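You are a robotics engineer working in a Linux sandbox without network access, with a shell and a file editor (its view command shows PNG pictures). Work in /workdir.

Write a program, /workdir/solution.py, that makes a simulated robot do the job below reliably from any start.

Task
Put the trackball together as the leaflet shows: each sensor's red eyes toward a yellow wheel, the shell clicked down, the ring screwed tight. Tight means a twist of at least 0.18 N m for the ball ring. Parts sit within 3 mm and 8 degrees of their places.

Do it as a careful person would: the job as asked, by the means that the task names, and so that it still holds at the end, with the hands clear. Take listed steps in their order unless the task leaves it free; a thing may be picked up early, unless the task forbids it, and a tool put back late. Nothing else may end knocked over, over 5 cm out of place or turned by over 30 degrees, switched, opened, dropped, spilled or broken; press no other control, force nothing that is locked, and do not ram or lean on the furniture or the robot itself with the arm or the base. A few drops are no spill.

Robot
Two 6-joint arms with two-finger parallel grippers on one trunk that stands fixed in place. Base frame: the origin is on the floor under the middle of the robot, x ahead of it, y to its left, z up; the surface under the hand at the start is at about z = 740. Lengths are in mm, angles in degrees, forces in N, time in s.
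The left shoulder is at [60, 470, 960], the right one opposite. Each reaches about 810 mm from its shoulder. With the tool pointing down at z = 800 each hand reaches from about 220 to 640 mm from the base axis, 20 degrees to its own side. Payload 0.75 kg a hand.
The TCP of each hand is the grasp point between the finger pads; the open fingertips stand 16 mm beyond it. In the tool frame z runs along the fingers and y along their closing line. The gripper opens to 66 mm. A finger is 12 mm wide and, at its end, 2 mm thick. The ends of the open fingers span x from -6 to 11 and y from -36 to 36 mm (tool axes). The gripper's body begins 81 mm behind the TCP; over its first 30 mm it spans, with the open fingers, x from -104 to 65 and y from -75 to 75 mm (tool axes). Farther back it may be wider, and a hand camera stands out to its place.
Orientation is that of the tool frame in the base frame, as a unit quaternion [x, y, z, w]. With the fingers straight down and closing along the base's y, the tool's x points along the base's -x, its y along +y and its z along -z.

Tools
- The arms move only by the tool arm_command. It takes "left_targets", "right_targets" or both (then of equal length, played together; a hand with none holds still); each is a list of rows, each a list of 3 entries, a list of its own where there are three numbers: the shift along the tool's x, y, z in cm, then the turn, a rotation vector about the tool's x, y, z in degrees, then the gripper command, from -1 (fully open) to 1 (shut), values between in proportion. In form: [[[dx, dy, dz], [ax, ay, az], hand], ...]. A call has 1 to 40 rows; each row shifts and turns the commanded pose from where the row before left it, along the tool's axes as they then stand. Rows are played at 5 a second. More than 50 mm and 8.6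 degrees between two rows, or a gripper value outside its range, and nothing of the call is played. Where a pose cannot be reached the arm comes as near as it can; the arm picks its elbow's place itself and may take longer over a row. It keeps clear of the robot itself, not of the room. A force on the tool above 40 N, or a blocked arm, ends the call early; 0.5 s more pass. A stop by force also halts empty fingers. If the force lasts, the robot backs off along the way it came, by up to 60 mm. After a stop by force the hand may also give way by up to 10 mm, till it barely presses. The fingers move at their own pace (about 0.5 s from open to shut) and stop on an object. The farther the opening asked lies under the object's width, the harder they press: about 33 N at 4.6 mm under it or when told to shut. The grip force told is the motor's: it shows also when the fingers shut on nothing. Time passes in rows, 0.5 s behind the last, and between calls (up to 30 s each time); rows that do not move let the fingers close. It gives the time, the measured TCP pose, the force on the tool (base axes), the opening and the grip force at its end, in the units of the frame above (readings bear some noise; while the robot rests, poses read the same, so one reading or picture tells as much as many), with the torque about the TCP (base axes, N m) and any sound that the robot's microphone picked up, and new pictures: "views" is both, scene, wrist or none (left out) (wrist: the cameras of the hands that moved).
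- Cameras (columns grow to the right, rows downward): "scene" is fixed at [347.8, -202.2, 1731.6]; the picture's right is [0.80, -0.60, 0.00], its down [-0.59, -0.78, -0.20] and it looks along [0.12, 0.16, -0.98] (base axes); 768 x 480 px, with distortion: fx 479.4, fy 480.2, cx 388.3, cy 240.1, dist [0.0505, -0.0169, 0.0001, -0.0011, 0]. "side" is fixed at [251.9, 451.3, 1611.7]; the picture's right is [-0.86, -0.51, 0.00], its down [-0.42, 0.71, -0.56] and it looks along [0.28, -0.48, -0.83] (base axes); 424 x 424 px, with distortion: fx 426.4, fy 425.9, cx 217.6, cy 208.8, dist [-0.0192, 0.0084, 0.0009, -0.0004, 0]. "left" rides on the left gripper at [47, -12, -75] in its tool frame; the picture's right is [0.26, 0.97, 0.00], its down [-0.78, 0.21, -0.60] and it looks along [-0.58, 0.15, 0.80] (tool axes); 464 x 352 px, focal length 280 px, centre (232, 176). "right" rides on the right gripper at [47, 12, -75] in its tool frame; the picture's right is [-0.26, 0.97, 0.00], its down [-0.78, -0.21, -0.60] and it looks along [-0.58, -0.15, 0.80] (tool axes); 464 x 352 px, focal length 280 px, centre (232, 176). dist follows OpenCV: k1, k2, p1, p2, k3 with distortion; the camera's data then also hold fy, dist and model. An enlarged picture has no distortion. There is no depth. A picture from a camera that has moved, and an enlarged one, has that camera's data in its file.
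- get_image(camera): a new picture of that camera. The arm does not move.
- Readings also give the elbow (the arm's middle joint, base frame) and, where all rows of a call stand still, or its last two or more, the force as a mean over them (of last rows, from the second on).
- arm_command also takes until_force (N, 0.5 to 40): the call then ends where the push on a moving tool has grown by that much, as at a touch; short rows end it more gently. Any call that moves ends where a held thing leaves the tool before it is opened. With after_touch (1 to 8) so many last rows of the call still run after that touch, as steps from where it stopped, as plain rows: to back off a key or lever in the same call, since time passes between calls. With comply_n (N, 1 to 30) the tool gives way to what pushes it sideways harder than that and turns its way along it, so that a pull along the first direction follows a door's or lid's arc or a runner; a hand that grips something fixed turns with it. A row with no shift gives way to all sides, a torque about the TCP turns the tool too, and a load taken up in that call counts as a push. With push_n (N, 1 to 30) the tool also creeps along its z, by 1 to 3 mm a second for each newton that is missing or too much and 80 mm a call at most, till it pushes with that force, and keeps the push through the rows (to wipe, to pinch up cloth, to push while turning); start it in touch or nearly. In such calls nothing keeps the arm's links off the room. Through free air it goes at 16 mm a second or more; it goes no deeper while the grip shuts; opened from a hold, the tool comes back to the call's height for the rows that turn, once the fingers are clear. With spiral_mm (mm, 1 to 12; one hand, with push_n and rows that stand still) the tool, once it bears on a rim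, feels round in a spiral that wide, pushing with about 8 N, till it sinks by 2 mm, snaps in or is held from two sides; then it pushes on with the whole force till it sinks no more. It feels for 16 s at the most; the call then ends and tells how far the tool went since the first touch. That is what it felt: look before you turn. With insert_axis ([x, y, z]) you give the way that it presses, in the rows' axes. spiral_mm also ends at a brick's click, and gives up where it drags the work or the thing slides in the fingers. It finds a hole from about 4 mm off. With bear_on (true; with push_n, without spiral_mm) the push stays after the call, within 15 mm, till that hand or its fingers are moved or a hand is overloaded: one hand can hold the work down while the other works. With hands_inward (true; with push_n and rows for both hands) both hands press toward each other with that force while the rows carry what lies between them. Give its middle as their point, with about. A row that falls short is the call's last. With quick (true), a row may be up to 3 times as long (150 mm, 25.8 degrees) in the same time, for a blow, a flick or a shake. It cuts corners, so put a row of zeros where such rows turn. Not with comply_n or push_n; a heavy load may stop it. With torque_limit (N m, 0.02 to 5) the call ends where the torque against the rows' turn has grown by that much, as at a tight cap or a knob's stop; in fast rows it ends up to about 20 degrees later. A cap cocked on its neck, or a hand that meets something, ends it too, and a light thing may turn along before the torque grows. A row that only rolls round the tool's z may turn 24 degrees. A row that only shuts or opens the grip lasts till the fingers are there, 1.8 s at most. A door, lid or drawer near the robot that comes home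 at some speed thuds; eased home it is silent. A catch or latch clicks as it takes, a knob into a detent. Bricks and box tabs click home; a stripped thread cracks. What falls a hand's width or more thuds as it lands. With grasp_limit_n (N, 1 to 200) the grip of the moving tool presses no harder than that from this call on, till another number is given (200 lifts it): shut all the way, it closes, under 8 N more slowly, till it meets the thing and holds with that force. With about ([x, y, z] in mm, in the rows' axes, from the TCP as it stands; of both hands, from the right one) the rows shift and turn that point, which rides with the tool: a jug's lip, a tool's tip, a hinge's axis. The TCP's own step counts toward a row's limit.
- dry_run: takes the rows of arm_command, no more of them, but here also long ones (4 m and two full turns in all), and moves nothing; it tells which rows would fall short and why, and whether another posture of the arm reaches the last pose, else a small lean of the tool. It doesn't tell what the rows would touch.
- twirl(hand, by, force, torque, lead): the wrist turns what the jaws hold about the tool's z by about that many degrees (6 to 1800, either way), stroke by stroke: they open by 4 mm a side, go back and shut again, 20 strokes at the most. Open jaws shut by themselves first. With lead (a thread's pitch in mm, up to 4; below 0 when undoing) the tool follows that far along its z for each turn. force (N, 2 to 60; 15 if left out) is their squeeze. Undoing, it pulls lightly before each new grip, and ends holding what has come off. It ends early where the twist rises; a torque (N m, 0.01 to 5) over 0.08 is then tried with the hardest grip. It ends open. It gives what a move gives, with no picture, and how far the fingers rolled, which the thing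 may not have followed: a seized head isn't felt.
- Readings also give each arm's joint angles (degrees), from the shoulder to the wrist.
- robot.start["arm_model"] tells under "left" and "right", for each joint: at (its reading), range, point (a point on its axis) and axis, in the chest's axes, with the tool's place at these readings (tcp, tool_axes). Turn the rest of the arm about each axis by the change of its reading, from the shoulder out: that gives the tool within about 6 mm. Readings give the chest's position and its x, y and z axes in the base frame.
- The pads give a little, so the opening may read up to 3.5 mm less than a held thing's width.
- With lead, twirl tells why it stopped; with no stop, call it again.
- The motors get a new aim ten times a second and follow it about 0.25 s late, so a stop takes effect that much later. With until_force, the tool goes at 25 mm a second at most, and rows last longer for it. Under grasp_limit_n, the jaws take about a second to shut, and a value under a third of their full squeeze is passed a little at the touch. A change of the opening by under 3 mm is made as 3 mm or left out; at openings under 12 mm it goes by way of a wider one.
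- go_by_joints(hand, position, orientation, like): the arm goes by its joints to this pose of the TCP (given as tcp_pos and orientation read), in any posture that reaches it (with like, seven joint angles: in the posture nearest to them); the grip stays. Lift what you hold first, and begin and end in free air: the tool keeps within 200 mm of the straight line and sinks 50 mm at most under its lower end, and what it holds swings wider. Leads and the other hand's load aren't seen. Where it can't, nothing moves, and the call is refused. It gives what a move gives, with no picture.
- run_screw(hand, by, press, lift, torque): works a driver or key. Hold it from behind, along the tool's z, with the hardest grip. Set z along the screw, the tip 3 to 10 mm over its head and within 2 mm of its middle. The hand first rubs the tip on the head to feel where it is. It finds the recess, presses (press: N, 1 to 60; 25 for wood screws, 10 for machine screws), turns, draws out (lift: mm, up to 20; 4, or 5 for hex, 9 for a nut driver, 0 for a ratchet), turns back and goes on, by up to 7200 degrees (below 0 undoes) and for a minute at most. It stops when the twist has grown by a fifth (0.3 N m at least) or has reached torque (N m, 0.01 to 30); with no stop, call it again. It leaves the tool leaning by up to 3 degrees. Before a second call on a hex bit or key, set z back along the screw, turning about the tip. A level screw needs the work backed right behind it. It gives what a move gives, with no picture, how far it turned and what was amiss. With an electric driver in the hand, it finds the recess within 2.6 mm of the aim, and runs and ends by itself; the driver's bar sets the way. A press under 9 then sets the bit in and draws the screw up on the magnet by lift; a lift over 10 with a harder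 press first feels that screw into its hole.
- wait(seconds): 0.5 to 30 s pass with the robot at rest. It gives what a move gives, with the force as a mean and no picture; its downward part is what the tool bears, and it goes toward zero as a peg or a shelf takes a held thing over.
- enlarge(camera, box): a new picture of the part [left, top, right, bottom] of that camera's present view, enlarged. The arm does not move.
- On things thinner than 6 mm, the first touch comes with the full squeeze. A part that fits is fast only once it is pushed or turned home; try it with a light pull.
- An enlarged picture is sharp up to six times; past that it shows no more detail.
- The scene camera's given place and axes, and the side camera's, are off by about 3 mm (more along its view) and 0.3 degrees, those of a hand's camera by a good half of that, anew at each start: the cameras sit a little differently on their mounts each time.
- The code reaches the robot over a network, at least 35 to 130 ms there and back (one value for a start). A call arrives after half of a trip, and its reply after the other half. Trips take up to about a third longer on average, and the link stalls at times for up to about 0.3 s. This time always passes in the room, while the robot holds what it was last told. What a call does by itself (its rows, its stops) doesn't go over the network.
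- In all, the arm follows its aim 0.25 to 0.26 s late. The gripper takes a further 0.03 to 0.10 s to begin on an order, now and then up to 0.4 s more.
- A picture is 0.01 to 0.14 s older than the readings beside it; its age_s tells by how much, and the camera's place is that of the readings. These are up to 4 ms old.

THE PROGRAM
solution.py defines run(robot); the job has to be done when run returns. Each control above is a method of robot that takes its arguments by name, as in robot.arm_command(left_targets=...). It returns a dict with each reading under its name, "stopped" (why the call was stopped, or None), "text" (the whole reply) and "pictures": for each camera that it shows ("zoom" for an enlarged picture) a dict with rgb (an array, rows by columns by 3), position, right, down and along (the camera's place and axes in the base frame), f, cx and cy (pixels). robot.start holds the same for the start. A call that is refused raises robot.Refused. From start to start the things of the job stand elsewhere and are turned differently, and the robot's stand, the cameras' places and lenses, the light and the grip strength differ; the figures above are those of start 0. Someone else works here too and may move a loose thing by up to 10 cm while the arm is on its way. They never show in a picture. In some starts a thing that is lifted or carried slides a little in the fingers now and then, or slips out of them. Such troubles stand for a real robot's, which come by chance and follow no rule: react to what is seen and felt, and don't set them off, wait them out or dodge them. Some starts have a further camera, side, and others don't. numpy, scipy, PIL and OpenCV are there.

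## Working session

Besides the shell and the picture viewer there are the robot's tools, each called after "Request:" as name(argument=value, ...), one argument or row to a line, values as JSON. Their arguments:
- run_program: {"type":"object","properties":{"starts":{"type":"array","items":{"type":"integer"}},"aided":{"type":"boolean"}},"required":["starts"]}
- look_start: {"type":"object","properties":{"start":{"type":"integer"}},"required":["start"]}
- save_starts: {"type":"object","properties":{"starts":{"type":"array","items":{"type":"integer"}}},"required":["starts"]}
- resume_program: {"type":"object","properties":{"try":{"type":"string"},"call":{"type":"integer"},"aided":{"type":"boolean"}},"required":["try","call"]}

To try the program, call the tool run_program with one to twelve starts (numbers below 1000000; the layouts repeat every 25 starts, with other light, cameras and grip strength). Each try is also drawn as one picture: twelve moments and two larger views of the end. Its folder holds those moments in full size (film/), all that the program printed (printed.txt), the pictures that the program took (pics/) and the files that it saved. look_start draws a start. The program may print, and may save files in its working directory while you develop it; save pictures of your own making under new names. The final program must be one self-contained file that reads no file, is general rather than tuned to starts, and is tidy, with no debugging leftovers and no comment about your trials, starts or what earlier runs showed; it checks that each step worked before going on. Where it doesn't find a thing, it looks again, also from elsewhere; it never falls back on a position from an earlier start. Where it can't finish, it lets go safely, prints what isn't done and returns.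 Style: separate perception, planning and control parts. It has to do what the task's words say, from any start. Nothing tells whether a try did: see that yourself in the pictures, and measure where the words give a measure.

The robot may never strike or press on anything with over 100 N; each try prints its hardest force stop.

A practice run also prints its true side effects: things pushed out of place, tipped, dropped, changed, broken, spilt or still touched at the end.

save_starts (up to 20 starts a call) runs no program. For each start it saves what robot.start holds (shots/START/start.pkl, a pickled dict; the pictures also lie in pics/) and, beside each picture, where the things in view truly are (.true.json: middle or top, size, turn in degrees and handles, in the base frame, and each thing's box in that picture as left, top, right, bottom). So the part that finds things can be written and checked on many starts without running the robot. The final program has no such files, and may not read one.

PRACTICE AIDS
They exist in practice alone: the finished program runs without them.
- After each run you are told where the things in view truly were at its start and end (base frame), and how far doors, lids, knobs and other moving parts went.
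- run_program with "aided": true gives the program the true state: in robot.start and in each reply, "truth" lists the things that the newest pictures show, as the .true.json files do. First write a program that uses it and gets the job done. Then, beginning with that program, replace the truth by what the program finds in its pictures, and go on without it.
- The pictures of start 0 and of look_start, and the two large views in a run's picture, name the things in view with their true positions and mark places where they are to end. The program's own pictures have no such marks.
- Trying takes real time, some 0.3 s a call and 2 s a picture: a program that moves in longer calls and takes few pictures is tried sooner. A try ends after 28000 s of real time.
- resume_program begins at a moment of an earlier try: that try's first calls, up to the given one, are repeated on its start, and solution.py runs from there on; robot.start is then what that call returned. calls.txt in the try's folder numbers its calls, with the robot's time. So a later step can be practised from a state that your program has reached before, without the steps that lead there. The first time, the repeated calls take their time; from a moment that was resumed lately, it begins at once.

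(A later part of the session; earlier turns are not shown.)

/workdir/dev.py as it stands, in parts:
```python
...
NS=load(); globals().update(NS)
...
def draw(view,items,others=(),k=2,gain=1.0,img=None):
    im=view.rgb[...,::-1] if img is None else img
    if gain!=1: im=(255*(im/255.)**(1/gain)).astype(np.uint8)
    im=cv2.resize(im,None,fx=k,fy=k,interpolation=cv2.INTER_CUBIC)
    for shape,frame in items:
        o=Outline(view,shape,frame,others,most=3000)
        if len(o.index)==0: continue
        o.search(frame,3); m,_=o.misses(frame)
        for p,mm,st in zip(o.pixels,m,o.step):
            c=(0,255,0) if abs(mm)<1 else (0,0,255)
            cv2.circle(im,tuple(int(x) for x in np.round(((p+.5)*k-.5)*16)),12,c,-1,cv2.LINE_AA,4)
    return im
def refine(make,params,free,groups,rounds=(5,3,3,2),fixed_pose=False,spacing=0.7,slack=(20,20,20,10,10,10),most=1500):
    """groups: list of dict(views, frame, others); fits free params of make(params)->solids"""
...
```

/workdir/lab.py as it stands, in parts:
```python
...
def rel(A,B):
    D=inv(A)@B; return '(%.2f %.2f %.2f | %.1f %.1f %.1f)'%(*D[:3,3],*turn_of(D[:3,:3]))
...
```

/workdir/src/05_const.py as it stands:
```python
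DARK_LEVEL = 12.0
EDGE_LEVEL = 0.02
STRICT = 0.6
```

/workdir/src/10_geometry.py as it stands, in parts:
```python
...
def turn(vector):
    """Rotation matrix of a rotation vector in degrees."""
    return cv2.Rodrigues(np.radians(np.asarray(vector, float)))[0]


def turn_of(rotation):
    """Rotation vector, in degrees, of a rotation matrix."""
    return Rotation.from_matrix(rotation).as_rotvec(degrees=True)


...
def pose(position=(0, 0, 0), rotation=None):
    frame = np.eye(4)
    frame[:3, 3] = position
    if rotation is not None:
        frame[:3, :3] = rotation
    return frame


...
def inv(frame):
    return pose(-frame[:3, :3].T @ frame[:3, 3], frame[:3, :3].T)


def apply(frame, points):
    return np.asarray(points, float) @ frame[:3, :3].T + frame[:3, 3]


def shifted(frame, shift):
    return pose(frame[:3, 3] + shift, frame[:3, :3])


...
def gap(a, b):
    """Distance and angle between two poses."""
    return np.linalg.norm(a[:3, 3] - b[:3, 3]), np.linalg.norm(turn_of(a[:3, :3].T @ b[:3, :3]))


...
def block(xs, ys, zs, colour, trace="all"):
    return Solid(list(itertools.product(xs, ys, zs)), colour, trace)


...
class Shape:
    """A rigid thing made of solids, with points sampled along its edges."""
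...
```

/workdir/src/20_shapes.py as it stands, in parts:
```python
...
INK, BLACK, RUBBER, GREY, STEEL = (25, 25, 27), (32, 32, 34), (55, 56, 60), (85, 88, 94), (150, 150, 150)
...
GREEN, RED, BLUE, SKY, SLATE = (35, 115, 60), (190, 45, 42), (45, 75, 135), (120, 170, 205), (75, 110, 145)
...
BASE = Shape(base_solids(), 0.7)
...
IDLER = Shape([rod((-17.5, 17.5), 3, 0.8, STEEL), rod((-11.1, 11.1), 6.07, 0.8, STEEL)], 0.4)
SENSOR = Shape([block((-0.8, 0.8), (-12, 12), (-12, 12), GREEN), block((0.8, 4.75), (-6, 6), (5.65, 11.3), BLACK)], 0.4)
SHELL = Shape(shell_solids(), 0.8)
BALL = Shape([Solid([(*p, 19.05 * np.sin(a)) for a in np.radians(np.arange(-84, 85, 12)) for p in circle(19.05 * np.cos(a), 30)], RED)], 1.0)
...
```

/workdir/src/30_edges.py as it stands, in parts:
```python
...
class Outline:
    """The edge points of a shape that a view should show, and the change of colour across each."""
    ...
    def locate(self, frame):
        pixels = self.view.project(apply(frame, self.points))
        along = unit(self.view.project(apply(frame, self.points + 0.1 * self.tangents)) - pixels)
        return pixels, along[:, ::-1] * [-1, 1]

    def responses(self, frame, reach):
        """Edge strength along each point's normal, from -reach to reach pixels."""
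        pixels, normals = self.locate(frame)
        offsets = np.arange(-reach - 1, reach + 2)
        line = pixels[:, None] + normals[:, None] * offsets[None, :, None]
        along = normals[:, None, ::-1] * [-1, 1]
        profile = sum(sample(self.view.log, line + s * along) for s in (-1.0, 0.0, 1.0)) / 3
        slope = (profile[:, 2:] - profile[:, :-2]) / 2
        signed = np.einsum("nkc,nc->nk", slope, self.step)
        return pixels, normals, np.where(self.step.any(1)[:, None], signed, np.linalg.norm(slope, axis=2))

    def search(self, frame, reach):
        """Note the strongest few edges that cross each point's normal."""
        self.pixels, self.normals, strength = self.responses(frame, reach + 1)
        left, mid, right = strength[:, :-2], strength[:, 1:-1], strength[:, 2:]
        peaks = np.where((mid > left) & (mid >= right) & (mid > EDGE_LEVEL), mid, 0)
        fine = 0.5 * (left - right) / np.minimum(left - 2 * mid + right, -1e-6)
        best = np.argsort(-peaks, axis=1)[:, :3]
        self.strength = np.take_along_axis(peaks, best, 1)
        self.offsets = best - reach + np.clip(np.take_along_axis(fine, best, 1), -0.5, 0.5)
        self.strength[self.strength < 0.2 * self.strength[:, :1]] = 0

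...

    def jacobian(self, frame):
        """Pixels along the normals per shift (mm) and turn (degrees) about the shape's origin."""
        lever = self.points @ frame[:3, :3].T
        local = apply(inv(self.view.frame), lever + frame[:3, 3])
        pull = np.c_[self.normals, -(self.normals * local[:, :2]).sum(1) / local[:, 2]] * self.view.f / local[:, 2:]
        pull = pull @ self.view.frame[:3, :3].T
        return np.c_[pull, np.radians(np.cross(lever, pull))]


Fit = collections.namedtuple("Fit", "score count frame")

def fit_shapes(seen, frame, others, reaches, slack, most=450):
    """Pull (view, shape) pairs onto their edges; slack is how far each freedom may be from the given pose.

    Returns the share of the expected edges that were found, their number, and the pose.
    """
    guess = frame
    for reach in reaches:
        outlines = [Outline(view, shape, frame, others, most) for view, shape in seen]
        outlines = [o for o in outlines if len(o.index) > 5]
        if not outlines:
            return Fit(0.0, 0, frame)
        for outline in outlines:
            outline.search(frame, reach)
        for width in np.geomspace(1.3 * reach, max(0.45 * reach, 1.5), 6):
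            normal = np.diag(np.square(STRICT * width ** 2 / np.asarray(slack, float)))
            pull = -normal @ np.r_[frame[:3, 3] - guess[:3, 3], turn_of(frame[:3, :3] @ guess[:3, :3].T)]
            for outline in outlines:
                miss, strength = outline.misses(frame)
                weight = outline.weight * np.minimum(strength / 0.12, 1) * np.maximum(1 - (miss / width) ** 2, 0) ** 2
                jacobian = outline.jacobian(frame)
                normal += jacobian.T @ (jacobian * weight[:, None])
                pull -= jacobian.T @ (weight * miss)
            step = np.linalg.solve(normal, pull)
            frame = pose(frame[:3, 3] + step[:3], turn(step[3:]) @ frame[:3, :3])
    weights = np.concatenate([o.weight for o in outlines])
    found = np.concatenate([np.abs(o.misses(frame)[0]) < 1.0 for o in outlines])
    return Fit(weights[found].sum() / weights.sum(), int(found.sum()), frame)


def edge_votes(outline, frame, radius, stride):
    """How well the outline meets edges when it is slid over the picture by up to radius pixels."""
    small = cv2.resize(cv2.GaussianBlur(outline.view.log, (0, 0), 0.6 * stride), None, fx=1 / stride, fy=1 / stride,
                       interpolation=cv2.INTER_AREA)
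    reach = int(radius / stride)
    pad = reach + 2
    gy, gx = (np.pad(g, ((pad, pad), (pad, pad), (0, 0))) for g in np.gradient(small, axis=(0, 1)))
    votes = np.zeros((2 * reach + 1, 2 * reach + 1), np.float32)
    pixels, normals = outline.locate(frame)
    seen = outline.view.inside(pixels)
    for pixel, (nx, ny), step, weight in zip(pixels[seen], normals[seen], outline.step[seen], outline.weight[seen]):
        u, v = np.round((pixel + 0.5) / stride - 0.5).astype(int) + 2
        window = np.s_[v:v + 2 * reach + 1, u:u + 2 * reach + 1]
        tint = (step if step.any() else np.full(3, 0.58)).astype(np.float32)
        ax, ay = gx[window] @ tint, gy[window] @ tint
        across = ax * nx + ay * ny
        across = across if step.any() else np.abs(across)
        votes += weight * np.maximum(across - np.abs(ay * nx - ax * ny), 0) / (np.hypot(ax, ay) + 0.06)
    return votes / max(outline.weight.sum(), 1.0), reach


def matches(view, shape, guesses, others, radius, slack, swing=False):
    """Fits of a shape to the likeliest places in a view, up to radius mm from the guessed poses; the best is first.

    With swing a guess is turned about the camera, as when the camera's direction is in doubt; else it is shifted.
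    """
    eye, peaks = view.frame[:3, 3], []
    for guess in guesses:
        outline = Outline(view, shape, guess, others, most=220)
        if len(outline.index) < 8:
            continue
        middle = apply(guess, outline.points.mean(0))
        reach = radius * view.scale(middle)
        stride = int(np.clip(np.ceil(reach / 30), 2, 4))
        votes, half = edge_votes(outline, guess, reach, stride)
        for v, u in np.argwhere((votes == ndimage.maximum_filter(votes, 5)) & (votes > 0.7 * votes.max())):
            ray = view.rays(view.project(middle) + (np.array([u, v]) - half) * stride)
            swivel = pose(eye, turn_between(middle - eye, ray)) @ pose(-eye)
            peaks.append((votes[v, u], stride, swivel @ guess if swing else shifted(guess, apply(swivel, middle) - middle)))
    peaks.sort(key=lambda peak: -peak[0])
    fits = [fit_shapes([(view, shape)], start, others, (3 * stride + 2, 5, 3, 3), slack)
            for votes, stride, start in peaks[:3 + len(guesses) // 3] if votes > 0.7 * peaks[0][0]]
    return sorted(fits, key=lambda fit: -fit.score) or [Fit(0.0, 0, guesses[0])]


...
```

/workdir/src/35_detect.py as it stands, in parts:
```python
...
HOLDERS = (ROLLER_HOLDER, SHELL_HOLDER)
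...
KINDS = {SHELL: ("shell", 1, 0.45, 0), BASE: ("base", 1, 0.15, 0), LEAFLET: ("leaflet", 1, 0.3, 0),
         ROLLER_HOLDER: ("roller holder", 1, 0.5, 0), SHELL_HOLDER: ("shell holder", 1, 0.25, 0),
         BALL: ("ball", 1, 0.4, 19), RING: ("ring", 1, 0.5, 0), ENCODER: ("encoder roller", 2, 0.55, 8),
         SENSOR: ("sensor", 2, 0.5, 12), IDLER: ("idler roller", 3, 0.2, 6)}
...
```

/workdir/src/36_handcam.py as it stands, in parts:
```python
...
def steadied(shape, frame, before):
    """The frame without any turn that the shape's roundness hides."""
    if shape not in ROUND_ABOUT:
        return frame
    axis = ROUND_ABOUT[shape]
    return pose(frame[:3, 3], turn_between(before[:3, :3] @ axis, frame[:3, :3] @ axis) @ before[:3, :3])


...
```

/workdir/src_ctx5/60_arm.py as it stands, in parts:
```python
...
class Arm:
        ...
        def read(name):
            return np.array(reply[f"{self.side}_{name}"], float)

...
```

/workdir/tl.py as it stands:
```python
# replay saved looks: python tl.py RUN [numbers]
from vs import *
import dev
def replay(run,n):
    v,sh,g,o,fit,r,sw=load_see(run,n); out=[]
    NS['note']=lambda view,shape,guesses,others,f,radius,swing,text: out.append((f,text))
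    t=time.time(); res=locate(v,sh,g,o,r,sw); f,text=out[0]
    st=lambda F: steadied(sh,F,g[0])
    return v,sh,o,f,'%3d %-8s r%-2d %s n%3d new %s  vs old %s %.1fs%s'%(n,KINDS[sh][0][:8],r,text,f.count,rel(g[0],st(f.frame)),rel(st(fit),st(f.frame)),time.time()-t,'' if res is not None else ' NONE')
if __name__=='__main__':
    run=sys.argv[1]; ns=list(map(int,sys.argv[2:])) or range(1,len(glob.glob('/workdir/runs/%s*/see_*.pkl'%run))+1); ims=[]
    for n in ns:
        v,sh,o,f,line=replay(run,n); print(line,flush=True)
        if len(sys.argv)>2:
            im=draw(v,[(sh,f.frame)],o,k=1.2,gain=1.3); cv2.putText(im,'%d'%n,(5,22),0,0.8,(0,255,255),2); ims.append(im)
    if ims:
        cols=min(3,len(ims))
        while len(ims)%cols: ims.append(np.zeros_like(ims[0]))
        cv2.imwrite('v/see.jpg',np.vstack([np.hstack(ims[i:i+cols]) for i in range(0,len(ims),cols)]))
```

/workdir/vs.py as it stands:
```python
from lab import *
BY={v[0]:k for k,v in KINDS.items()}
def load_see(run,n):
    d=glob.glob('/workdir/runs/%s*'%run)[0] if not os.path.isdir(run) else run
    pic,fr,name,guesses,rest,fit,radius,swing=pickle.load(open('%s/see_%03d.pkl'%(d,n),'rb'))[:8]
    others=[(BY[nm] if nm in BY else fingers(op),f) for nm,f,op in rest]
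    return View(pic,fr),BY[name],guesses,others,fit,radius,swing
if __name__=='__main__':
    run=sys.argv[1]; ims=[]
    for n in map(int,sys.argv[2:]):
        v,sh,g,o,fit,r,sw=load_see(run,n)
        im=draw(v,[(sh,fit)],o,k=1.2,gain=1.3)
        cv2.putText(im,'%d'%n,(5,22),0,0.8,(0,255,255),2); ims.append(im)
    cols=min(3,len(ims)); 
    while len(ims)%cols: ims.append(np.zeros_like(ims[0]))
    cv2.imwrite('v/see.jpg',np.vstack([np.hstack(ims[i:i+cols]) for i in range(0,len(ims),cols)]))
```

View /workdir/v/see.jpg

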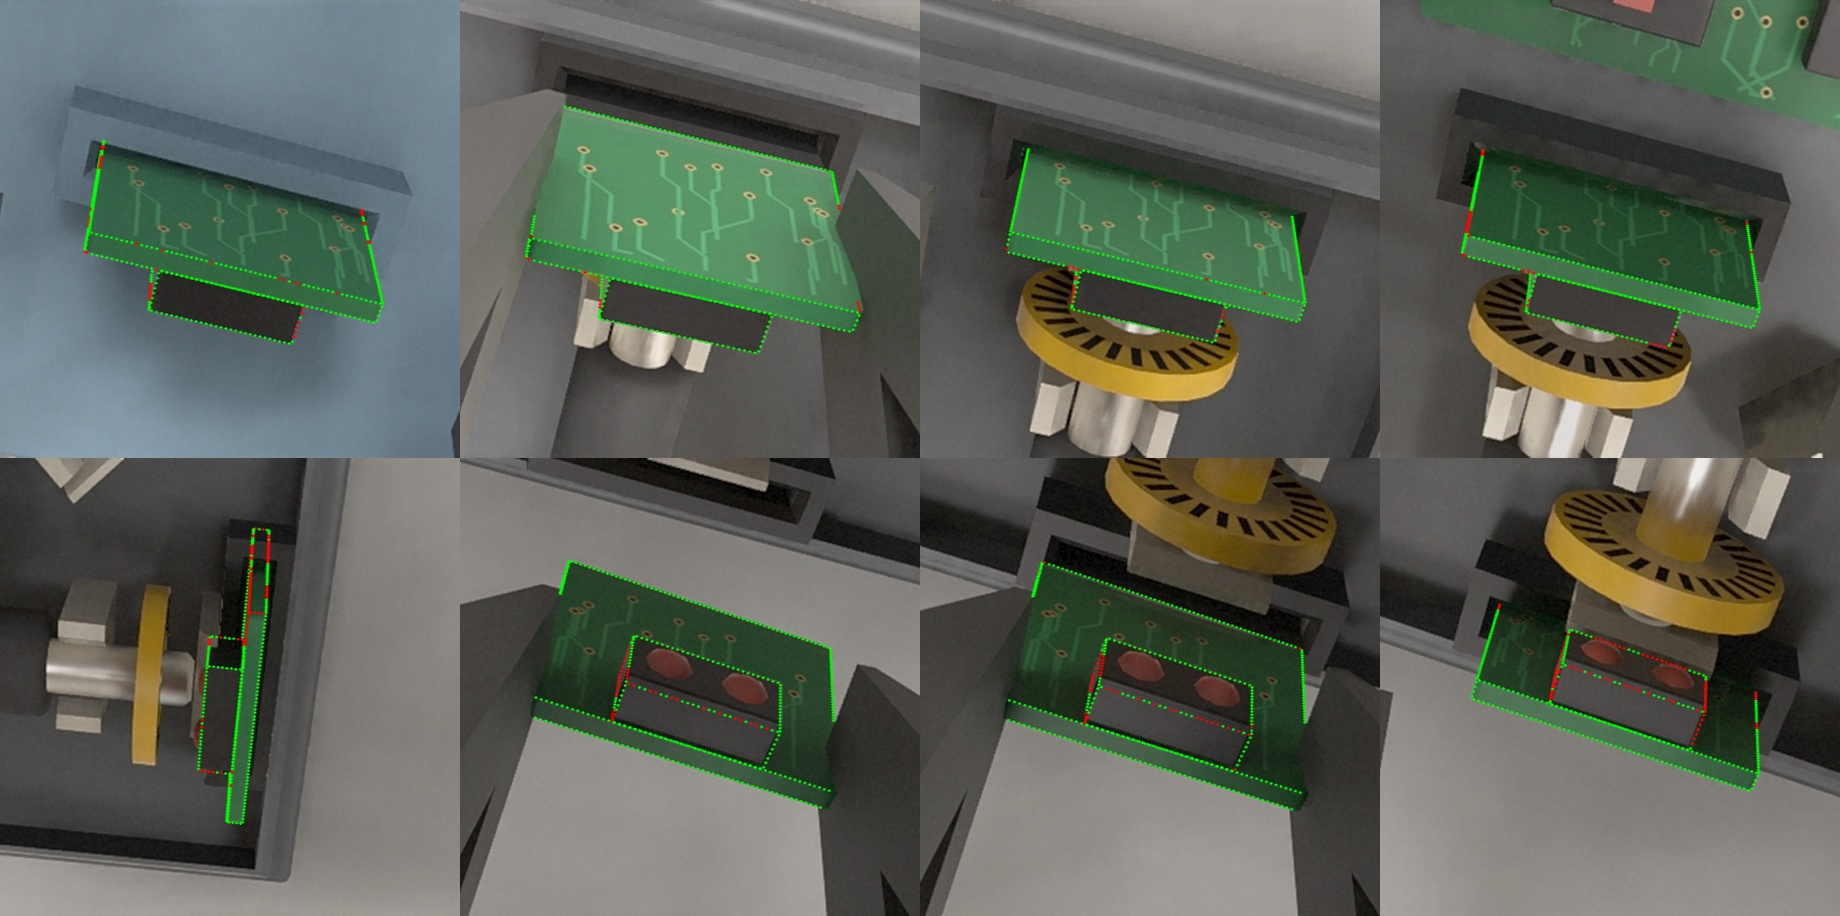

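```bash
cd /workdir; cat > fr3.py <<'EOF'
from vs import *
def groups(run,ns):
    G=[]
    for n in ns:
        v,sh,g,o,fit,r,sw=load_see(run,n); G.append(dict(views=[v],frame=fit,others=o,n=n,g0=g[0],f0=fit))
    return G
def sen(P): return [block((-P['t'],P['t']),(-12,12),(-12,12),GREEN),block((P['t'],P['d']),(-P['w'],P['w']),(P['z0'],P['z1']),BLACK)]
for d,z1 in ((4.75,11.3),(5.1,10.6),(5.4,10.0)):
    G=groups('038',[38,39,40,43,45,47,48,49,52,54,80,90,88,71,74,76,78])
    for g in G:
        if g['n'] in (45,54,80,90,88,78):
            top=apply(g['frame'],12*Z); g['frame']=shifted(g['g0'],top-apply(g['g0'],12*Z)); g['slack']=(3,3,3,.05,.05,1)
    P=refine(sen,dict(t=.82,d=d,w=6,z0=z1-5.5,z1=z1),['t','d','w','z0','z1'],G,rounds=(6,4,3,2),spacing=.4)
for g in G: print(g['n'],rel(g['g0'],g['frame']))
ims=[draw(g['views'][0],[(Shape(sen(P),.4),g['frame'])],g['others'],k=1.3,gain=1.5)[:,70:530] for g in G if g['n'] in (39,43,45,54,71,74,78,88)]
cv2.imwrite('v/see.jpg',np.vstack([np.hstack(ims[:4]),np.hstack(ims[4:])]))
EOF
python fr3.py | grep -v 'reach [643]'
```

```text
reach 2 inl 0.863
t=0.82(0.00), d=4.28(0.01), w=5.91(0.01), z0=4.69(0.03), z1=12.03(0.01)
reach 2 inl 0.846
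t=0.82(0.00), d=4.69(0.01), w=5.89(0.01), z0=5.52(0.03), z1=11.18(0.02)
reach 2 inl 0.816
t=0.82(0.00), d=4.98(0.01), w=5.96(0.01), z0=4.91(0.07), z1=10.65(0.03)
38 (2.29 2.35 1.40 | 1.0 2.7 -2.3)
39 (0.37 -0.05 0.68 | -0.2 -2.1 -0.2)
40 (1.25 0.21 1.67 | 0.5 -2.5 0.3)
43 (-0.63 -0.19 1.24 | -0.7 0.1 -0.3)
45 (0.33 0.17 0.10 | 0.1 0.3 0.1)
47 (3.74 -0.83 -0.38 | 0.5 2.8 -2.5)
48 (-0.19 -0.08 0.48 | -0.1 -1.8 -0.1)
49 (0.41 0.24 0.87 | 0.6 -2.6 0.3)
52 (-0.63 -0.20 1.30 | -0.8 -0.2 -0.4)
54 (1.00 0.29 -0.18 | 0.2 0.3 -0.0)
80 (0.93 0.07 0.29 | 0.1 0.3 0.1)
90 (0.95 0.07 0.13 | 0.1 0.3 0.1)
88 (0.48 -3.04 8.47 | -0.1 0.2 0.3)
71 (-2.34 -0.59 -5.39 | -2.3 -1.8 -3.9)
74 (-0.12 -0.12 -0.36 | 0.6 -0.4 -0.3)
76 (0.13 -0.05 0.49 | 0.6 0.8 -0.4)
78 (0.21 0.07 -0.92 | 0.0 -0.1 0.2)
```

View /workdir/v/see.jpg

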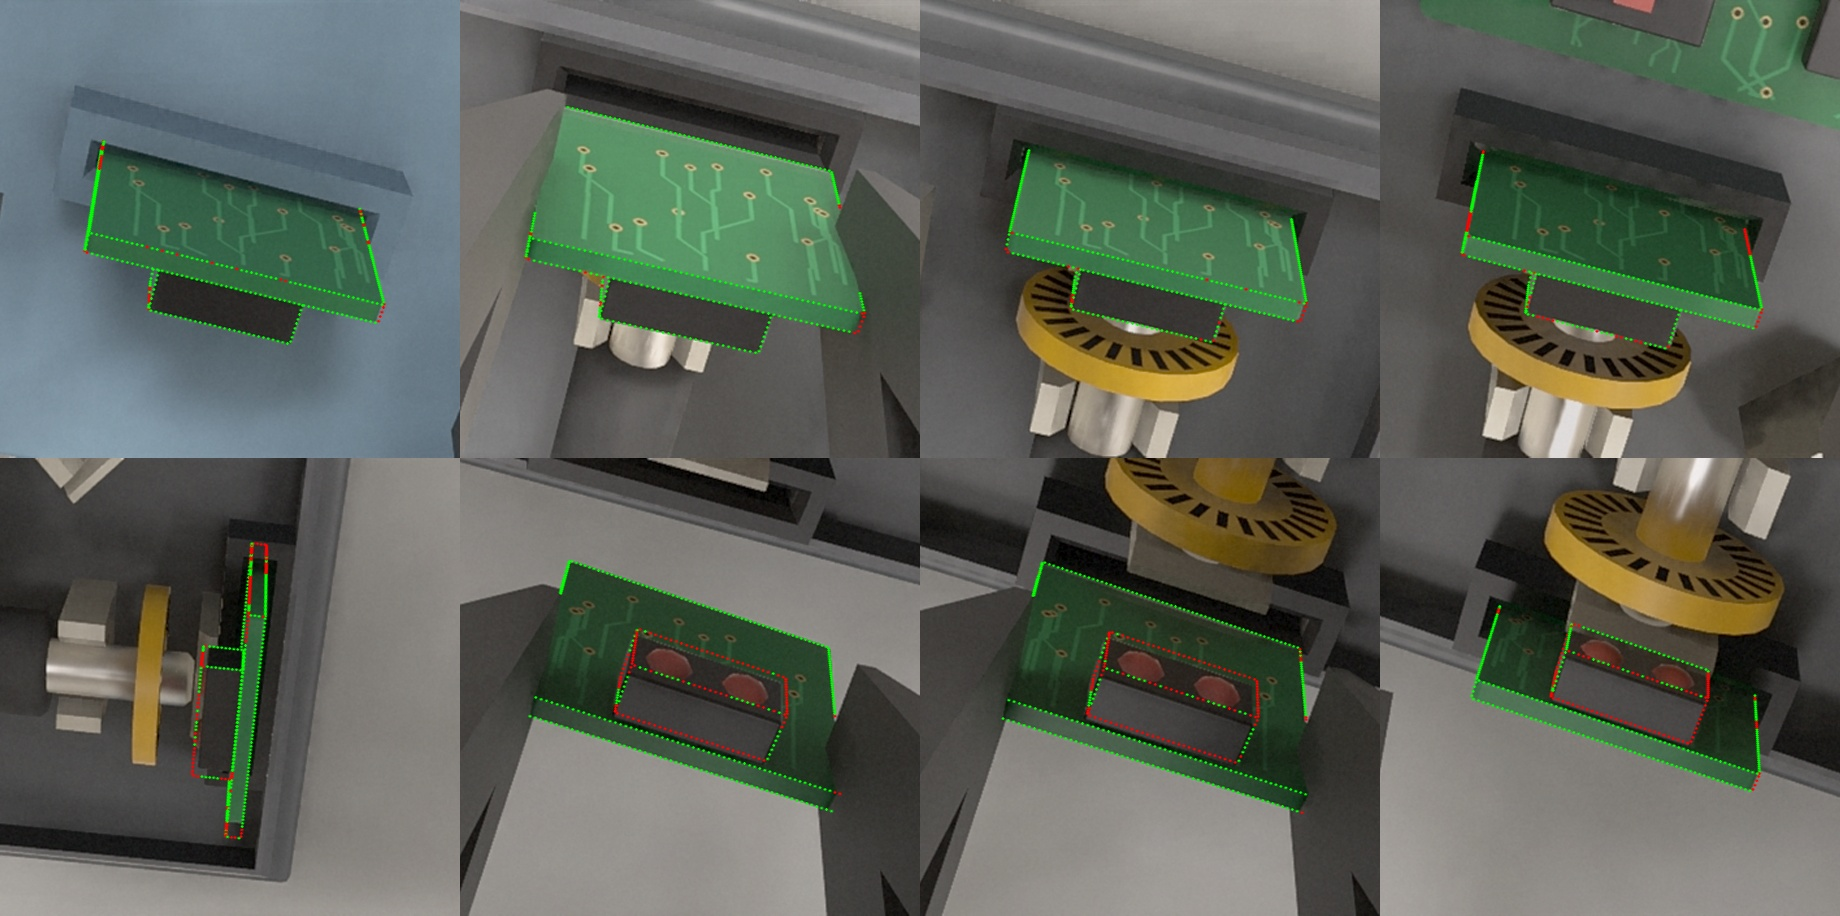

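```bash
cd /workdir; sed -i 's/for d,z1 in .*/for d,z1 in ((4.3,12),):/; s/z0=z1-5.5/z0=4.7/' fr3.py; sed -i "s/top=apply(g\['frame'\],12\*Z); g\['frame'\]=shifted(g\['g0'\],top-apply(g\['g0'\],12\*Z)); g\['slack'\]=(3,3,3,.05,.05,1)/pass/" fr3.py; python fr3.py | grep -v 'reach [643]'
```

```text
reach 2 inl 0.875
t=0.83(0.00), d=4.31(0.01), w=5.90(0.01), z0=4.76(0.03), z1=12.04(0.01)
38 (2.17 2.36 1.11 | 1.1 4.0 -2.3)
39 (0.41 -0.04 0.58 | -0.0 -2.1 -0.1)
40 (1.94 0.41 0.33 | 1.3 -2.1 0.7)
43 (0.03 -0.03 -0.16 | 0.1 0.5 0.1)
45 (0.21 0.16 -0.17 | -0.2 1.5 -0.0)
47 (3.61 -0.82 -0.73 | 0.6 4.2 -2.5)
48 (-0.19 -0.09 0.43 | -0.1 -1.7 -0.1)
49 (1.03 0.42 -0.37 | 1.3 -2.2 0.7)
52 (-0.05 -0.06 0.04 | 0.0 0.1 -0.0)
54 (0.70 0.29 -0.66 | 0.3 2.8 0.1)
80 (0.43 0.03 -0.14 | -0.3 3.6 -0.1)
90 (0.52 0.06 -0.23 | 0.2 3.2 0.1)
88 (0.90 -5.97 9.49 | -7.5 -1.6 0.8)
71 (-2.34 -0.50 -5.40 | -2.9 -1.7 -3.6)
74 (-0.12 -0.05 -0.35 | 0.2 -0.4 -0.1)
76 (0.10 0.03 0.44 | 0.1 0.8 -0.1)
78 (0.26 0.08 -1.14 | 0.2 -0.8 0.1)
```

View /workdir/v/see.jpg

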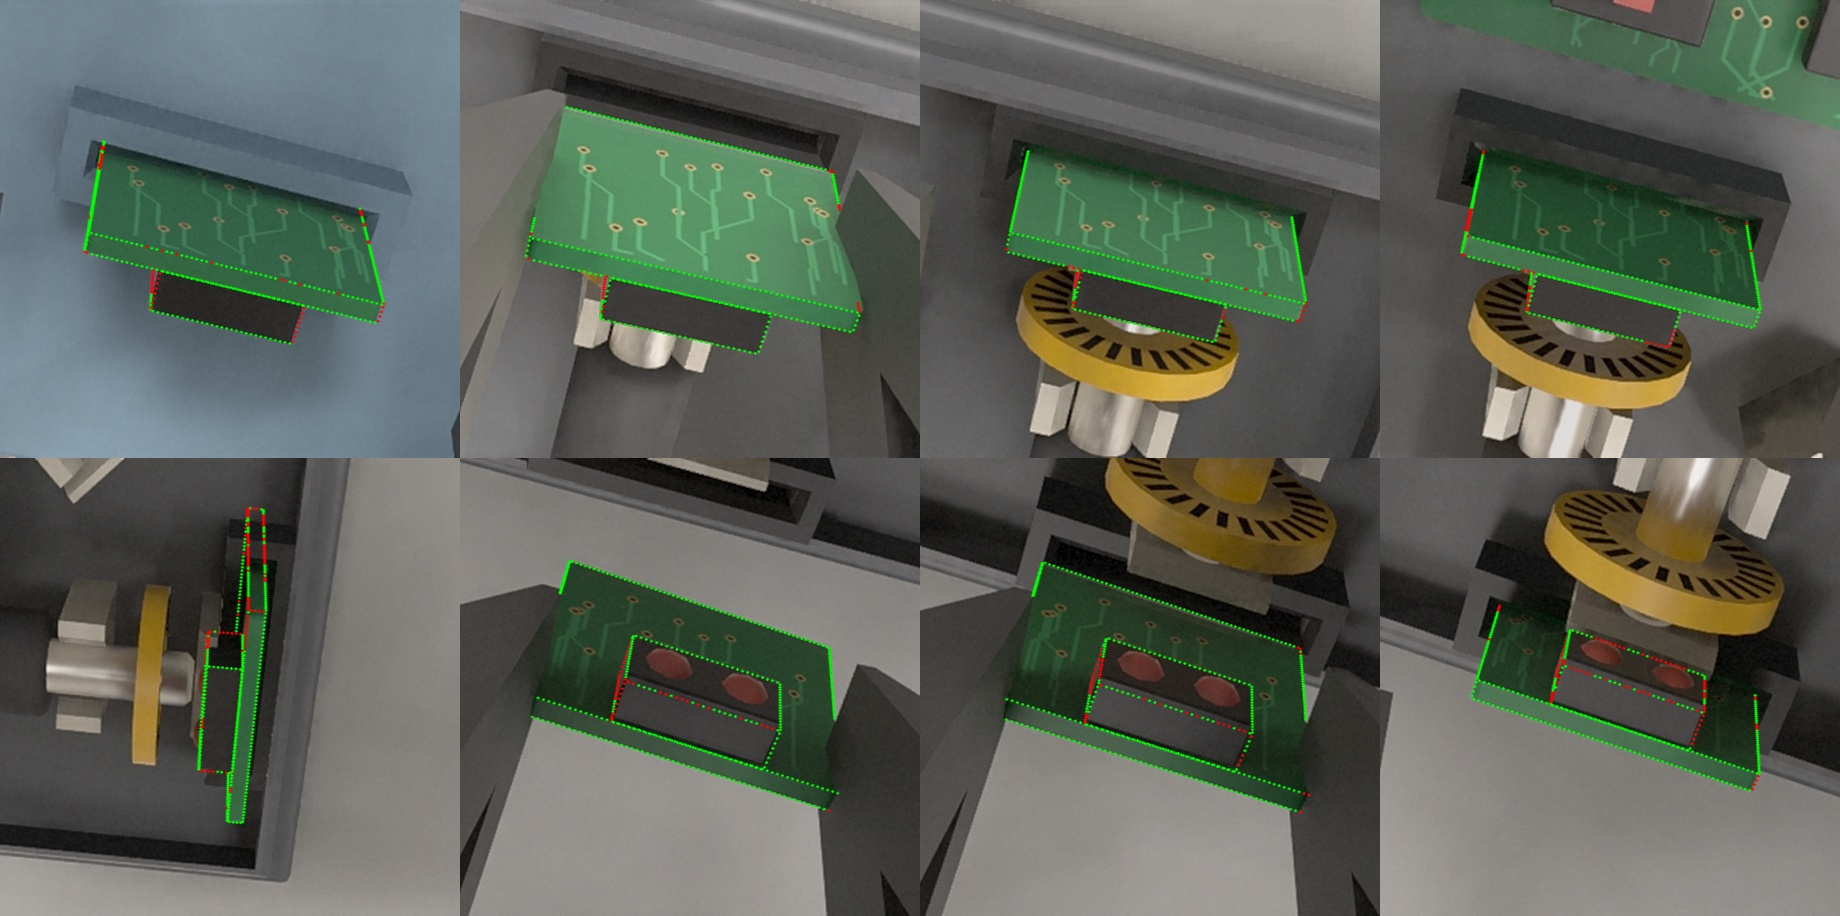

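```bash
cd /workdir; sed -i 's/block((0.8, 4.75), (-6, 6), (5.65, 11.3), BLACK)/block((0.8, 4.3), (-5.95, 5.95), (4.8, 12), BLACK)/' src/20_shapes.py
cat > rb.py <<'EOF'
# robustness of locate to perturbed guesses: python rb.py RUN name [variant...]
from vs import *
from multiprocessing import Pool
def merit_run(v,sh,g,o,r,sw=False):
    out=[]; NS['note']=lambda view,shape,guesses,others,f,radius,swing,text: out.append(f)
    locate(v,sh,g,o,r,sw); return out[-1]
def one(a):
    run,n,name,variant=a
    v,sh,g,o,fit,r,sw=load_see(run,n)
    if KINDS[sh][0][:len(name)]!=name: return []
    ref=merit_run(v,sh,[fit],o,r)
    ref2=merit_run(v,sh,[ref.frame],o,r)
    ref=max(ref,ref2,key=lambda f:f.score)
    if ref.score<0.6: return []
    rng=np.random.default_rng(n); res=[]
    for k in range(4):
        sp,sr=(2.5,2.0) if sh in (BASE,SHELL,*HOLDERS) else ((3,4) if r>10 else (1.3,2))
        G=pose(ref.frame[:3,3]+rng.normal(0,sp,3),turn(rng.normal(0,sr,3)*([.6,.6,1] if sh in (BASE,SHELL,*HOLDERS) else 1))@ref.frame[:3,:3])
        gs=eval(variant)
        t=time.time(); f=merit_run(v,sh,gs,o,r)
        d,a=gap(steadied(sh,f.frame,ref.frame),ref.frame)
        res.append((n,d,0 if sh is BALL else a,f.score,ref.score,time.time()-t))
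    return res
if __name__=='__main__':
    cv2.setNumThreads(1)
    runs=[d for r in sys.argv[1].split(',') for d in glob.glob('/workdir/runs/%s*'%r)]
    for name in sys.argv[2].split(','):
      for variant in sys.argv[3:] or ['[G]']:
        with Pool(2) as p: R=np.array(sum(p.map(one,[(run,n,name,variant) for run in runs for n in range(1,len(glob.glob(run+'/see_*.pkl'))+1)]),[]))
        bad=(R[:,1]>1.0)|(R[:,2]>(1.0 if name in('base','shell','roller') else 3))
        print(name,variant,'n',len(R),'bad %.2f'%bad.mean(),'med d %.2f a %.2f'%(np.median(R[:,1]),np.median(R[:,2])),'t %.2f'%R[:,5].mean(),'bad:',' '.join('%d(%.1f %.1f %.2f/%.2f)'%tuple(r[:5]) for r in R[bad][:9]))
EOF
export OMP_NUM_THREADS=1 OPENBLAS_NUM_THREADS=1; python rb.py 038 base,shell '[G]' 'rough_guesses(Thing(sh,G))'; python rb.py 038 enc,idl,sen,ball,ring,roller
```

```text
base [G] n 136 bad 0.18 med d 0.03 a 0.05 t 0.15 bad: 11(2.5 1.1 0.68/0.85) 20(0.3 1.2 0.68/0.68) 21(4.5 2.2 0.45/0.70) 21(4.2 2.3 0.39/0.70) 23(0.7 3.6 0.35/0.68) 25(2.3 2.6 0.45/0.64) 32(4.5 1.7 0.53/0.70) 41(3.5 2.3 0.49/0.80) 41(1.8 2.1 0.62/0.80)
base rough_guesses(Thing(sh,G)) n 136 bad 0.09 med d 0.03 a 0.05 t 0.32 bad: 20(0.3 1.2 0.68/0.68) 21(4.9 2.5 0.51/0.70) 21(6.9 1.7 0.40/0.70) 25(2.3 2.6 0.45/0.64) 32(4.5 1.7 0.53/0.70) 41(1.6 1.8 0.55/0.80) 50(0.7 1.8 0.76/0.74) 50(2.0 3.7 0.61/0.74) 77(7.9 2.1 0.44/0.76)
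shell [G] n 68 bad 0.16 med d 0.01 a 0.02 t 0.16 bad: 6(2.6 2.1 1.00/1.00) 6(17.8 2.3 1.00/1.00) 6(1.4 3.4 0.72/1.00) 6(3.6 1.0 1.00/1.00) 95(4.6 1.4 0.58/0.76) 95(4.8 0.6 0.54/0.76) 98(4.2 0.1 0.81/0.99) 108(2.6 2.0 0.62/0.73) 108(3.9 0.7 0.60/0.73)
enc [G] n 60 bad 0.05 med d 0.02 a 0.03 t 0.11 bad: 7(1.4 5.3 0.67/0.86) 14(4.3 5.1 0.41/0.82) 17(1.6 4.2 0.65/0.89)
idl [G] n 32 bad 0.03 med d 0.07 a 0.13 t 0.08 bad: 34(1.1 1.6 0.82/0.68)
sen [G] n 104 bad 0.40 med d 0.21 a 0.19 t 0.15 bad: 39(2.0 4.1 0.62/0.80) 40(2.8 1.5 0.71/0.92) 43(1.0 3.3 0.84/0.92) 43(1.7 2.3 0.82/0.92) 47(1.0 6.0 0.74/0.93) 49(1.7 4.2 0.72/0.93) 59(7.4 3.2 0.90/0.85) 59(8.1 6.9 0.82/0.85) 59(5.4 4.2 0.90/0.85)
ball [G] n 20 bad 0.35 med d 0.09 a 0.00 t 0.09 bad: 99(1.3 0.0 0.75/0.88) 99(1.2 0.0 0.85/0.88) 99(1.1 0.0 0.84/0.88) 100(1.1 0.0 0.81/0.89) 101(1.6 0.0 0.81/0.83) 101(1.6 0.0 0.76/0.83) 101(1.6 0.0 0.79/0.83)
ring [G] n 32 bad 0.03 med d 0.06 a 0.13 t 0.16 bad: 109(0.2 3.7 0.60/0.80)
roller [G] n 20 bad 0.10 med d 0.02 a 0.03 t 0.15 bad: 37(5.6 2.3 0.62/0.92) 46(2.2 2.2 0.52/0.65)Traceback (most recent call last):
  File "/workdir/rb.py", line 29, in <module>
    with Pool(2) as p: R=np.array(sum(p.map(one,[(run,n,name,variant) for run in runs for n in range(1,len(glob.glob(run+'/see_*.pkl'))+1)]),[]))
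                                      ~~~~~^^^^^^^^^^^^^^^^^^^^^^^^^^^^^^^^^^^^^^^^^^^^^^^^^^^^^^^^^^^^^^^^^^^^^^^^^^^^^^^^^^^^^^^^^^^^^^^^^
    return self._map_async(func, iterable, mapstar, chunksize).get()
           ~~~~~~~~~~~~~~~~~~~~~~~~~~~~~~~~~~~~~~~~~~~~~~~~~~~~~~~^^
    raise self._value
multiprocessing.pool.MaybeEncodingError: Error sending result: '<multiprocessing.pool.ExceptionWithTraceback object at 0x7f77fc5b8830>'. Reason: 'PicklingError("Can't pickle <class 'Shape'>: attribute lookup Shape on builtins failed")'
```

```bash
cd /workdir; python - <<'EOF'
p='src/30_edges.py'; s=open(p).read()
old=s[s.index('    def search(self, frame, reach):'):s.index('    def jacobian(self, frame):')]
new='''    def crossings(self, frame, reach):
        """How far along each point's normal the strongest few edges cross it, and how much each of them counts."""
        strength = self.responses(frame, reach + 1)
        left, mid, right = strength[:, :-2], strength[:, 1:-1], strength[:, 2:]
        peaks = np.where((mid > left) & (mid >= right) & (mid > EDGE_LEVEL), mid, 0)
        fine = 0.5 * (left - right) / np.minimum(left - 2 * mid + right, -1e-6)
        best = np.argsort(-peaks, axis=1)[:, :KEEP]
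        peaks, fine = np.take_along_axis(peaks, best, 1), np.take_along_axis(fine, best, 1)
        offsets = np.where(peaks > FAINT * peaks[:, :1], best - reach + np.clip(fine, -0.5, 0.5), 1e3)
        return offsets, self.weight[:, None] * np.minimum(peaks / 0.12, 1)

'''
s=s.replace(old,new)
s=s.replace("        return pixels, normals, np.where(self.step.any(1)","        return np.where(self.step.any(1)")
s=s.replace('''        lever = self.points @ frame[:3, :3].T
''','''        normals, lever = self.locate(frame)[1], self.points @ frame[:3, :3].T
''').replace("pull = np.c_[self.normals, -(self.normals * local","pull = np.c_[normals, -(normals * local")
old=s[s.index('def fit_shapes'):s.index('def edge_votes')]
new='''def best_step(jacobian, offsets, weights, away, slack, reach):
    """The small change of pose that lays most points on their edges, sought from many starts at once.

    Returns it with the pixels by which each point then misses its nearest edge.
    """
    prior = STRICT * weights[:, 0].sum() / np.square(slack)
    spread = np.linalg.inv(np.diag(2 / np.square(slack)) + jacobian.T @ jacobian / len(jacobian) * (WIDE / reach) ** 2)
    steps = SCATTER[:1 if reach <= 3 else None] @ np.linalg.cholesky(spread).T
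    squares, points = np.einsum("ni,nj->nij", jacobian, jacobian).reshape(-1, 36), np.arange(len(jacobian))
    for width in WIDTHS:
        misses = (steps @ jacobian.T)[:, :, None] - offsets
        nearest = np.abs(misses).argmin(2)
        misses, counts = np.take_along_axis(misses, nearest[..., None], 2)[..., 0], weights[points, nearest]
        closeness = np.maximum(1 - (misses / width) ** 2, 0)
        merits = (counts * closeness ** 3).sum(1) - (away + steps) ** 2 @ prior
        pulls, stiffness = counts * closeness ** 2, prior * width ** 2 / 3
        normal = (pulls @ squares).reshape(-1, 6, 6) + np.diag(stiffness)
        steps = steps - np.linalg.solve(normal, ((pulls * misses) @ jacobian + stiffness * (away + steps))[..., None])[..., 0]
        steps = steps[np.argsort(-merits)[:max(1, len(steps) // 2)]]
    return steps[0], np.abs((jacobian @ steps[0])[:, None] - offsets).min(1)


def fit_shapes(seen, frame, others, reaches, slack, most=450):
    """Pull (view, shape) pairs onto their edges; slack is how far each freedom may be from the given pose.

    Returns the share of the expected edges that were found, their number, and the pose.
    """
    guess = frame
    for reach in reaches:
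        outlines = [Outline(view, shape, frame, others, most) for view, shape in seen]
        outlines = [outline for outline in outlines if len(outline.points) > 5]
        if not outlines:
            return Fit(0.0, 0, frame)
        jacobian, offsets, weights = map(np.concatenate, zip(*[(o.jacobian(frame), *o.crossings(frame, reach)) for o in outlines]))
        away = np.r_[frame[:3, 3] - guess[:3, 3], turn_of(frame[:3, :3] @ guess[:3, :3].T)]
        step, misses = best_step(jacobian, offsets, weights + 1e-3, away, slack, reach)
        frame = pose(frame[:3, 3] + step[:3], turn(step[3:]) @ frame[:3, :3])
    return Fit(np.average(misses < 1.0, weights=np.concatenate([o.weight for o in outlines])), int((misses < 1.0).sum()), frame)


'''
s=s.replace(old,new)
s=s.replace("(3 * stride + 2, 5, 3, 3)","REACHES")
open(p,'w').write(s)
open('src/05_const.py','w').write('''DARK_LEVEL = 12.0
EDGE_LEVEL = 0.02
STRICT, WIDE, KEEP, FAINT = 0.03, 4.0, 4, 0.15
SCATTER = np.r_[np.zeros((1, 6)), np.random.default_rng(0).normal(size=(127, 6))]
WIDTHS = (5, 4, 3, 2.5, 2, 1.5, 1.5)
REACHES = (14, 9, 3)
''')
p='dev.py'; s=open(p).read()
s=s.replace("o.search(frame,3); m,_=o.misses(frame)\n        for p,mm,st in zip(o.pixels,m,o.step):","m=np.abs(o.crossings(frame,3)[0]).min(1)\n        for p,mm,st in zip(o.locate(frame)[0],m,o.step):")
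open(p,'w').write(s)
p='rb.py'; s=open(p).read()
s=s.replace("def one(a):\n","def one(a):\n    exec(os.environ.get('SET',''),NS)\n").replace("if KINDS[sh][0][:len(name)]!=name: return []","if KINDS[sh][0][:len(name)]!=name or (name=='shell' and sh is not SHELL) or (run.endswith('038_start2') and n in (59,60,64,65,66,68,69,70,85,86,88)): return []")
s=s.replace("R[bad][:9]","R[bad][:6]")
open(p,'w').write(s)
EOF
export OMP_NUM_THREADS=1 OPENBLAS_NUM_THREADS=1; python rb.py 038 base,shell,enc,idl,sen,ball,ring,roller
```

```text
base [G] n 136 bad 0.02 med d 0.02 a 0.04 t 0.14 bad: 20(0.4 1.0 0.64/0.67) 20(0.4 1.0 0.66/0.67) 50(0.7 1.7 0.72/0.76)
shell [G] n 56 bad 0.02 med d 0.01 a 0.02 t 0.13 bad: 95(5.0 1.8 0.55/0.76)
enc [G] n 60 bad 0.00 med d 0.03 a 0.03 t 0.10 bad: 
idl [G] n 32 bad 0.00 med d 0.06 a 0.11 t 0.07 bad: 
sen [G] n 64 bad 0.00 med d 0.04 a 0.08 t 0.12 bad: 
ball [G] n 20 bad 0.15 med d 0.06 a 0.00 t 0.07 bad: 99(1.2 0.0 0.86/0.89) 99(1.1 0.0 0.86/0.89) 99(1.2 0.0 0.86/0.89)
ring [G] n 32 bad 0.00 med d 0.04 a 0.11 t 0.13 bad: 
roller [G] n 20 bad 0.00 med d 0.03 a 0.05 t 0.13 bad: 
```

```bash
cd /workdir; export OMP_NUM_THREADS=1 OPENBLAS_NUM_THREADS=1; SET='REACHES=(22,13,7,3)' python rb.py 038 base,shell,enc,idl,sen,ball,ring,roller; cat > big.py <<'EOF'
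from tl import *
run=sys.argv[1]; ims=[]
for n in map(int,sys.argv[2:]):
    v,sh,o,f,line=replay(run,n); print(line)
    im=draw(v,[(sh,f.frame)],o,k=2,gain=1.7); cv2.putText(im,'%d'%n,(5,22),0,0.8,(0,255,255),2); ims.append(im)
while len(ims)%2: ims.append(np.zeros_like(ims[0]))
cv2.imwrite('v/see.jpg',np.vstack([np.hstack(ims[i:i+2]) for i in range(0,len(ims),2)]))
EOF
python big.py 038 11 20 50 35
```

```text
base [G] n 136 bad 0.01 med d 0.03 a 0.04 t 0.17 bad: 20(0.4 1.0 0.66/0.66)
shell [G] n 56 bad 0.02 med d 0.01 a 0.01 t 0.18 bad: 95(1.2 1.4 0.61/0.76)
enc [G] n 60 bad 0.00 med d 0.03 a 0.03 t 0.14 bad: 
idl [G] n 32 bad 0.00 med d 0.05 a 0.12 t 0.10 bad: 
sen [G] n 64 bad 0.03 med d 0.04 a 0.10 t 0.17 bad: 39(2.3 3.8 0.74/0.81) 78(4.6 3.4 0.70/0.75)
ball [G] n 20 bad 0.20 med d 0.06 a 0.00 t 0.10 bad: 99(1.2 0.0 0.86/0.88) 99(1.2 0.0 0.87/0.88) 99(1.2 0.0 0.85/0.88) 99(1.1 0.0 0.83/0.88)
ring [G] n 32 bad 0.00 med d 0.04 a 0.09 t 0.17 bad: 
roller [G] n 20 bad 0.00 med d 0.02 a 0.02 t 0.18 bad: 
 11 base     r14 s0.85 l0.84 /1 n370 new (-0.03 0.10 -0.03 | -0.2 0.0 0.1)  vs old (-0.01 -0.00 -0.01 | -0.0 0.0 -0.0) 0.1s
 20 base     r14 s0.68 l0.93 /3 n308 new (-1.08 3.14 0.54 | 0.1 -0.3 -0.4)  vs old (0.01 0.01 0.07 | 0.0 -0.1 0.0) 0.3s
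 50 base     r14 s0.76 l0.88 /2 n329 new (0.06 1.51 1.02 | -0.3 -0.8 0.1)  vs old (-0.49 -0.08 0.41 | -0.1 1.7 0.2) 0.2s
 35 base     r14 s0.63 l0.88 /1 n288 new (-0.33 0.40 0.01 | 0.1 0.1 0.0)  vs old (0.01 -0.00 0.05 | 0.0 -0.0 -0.0) 0.1s
```

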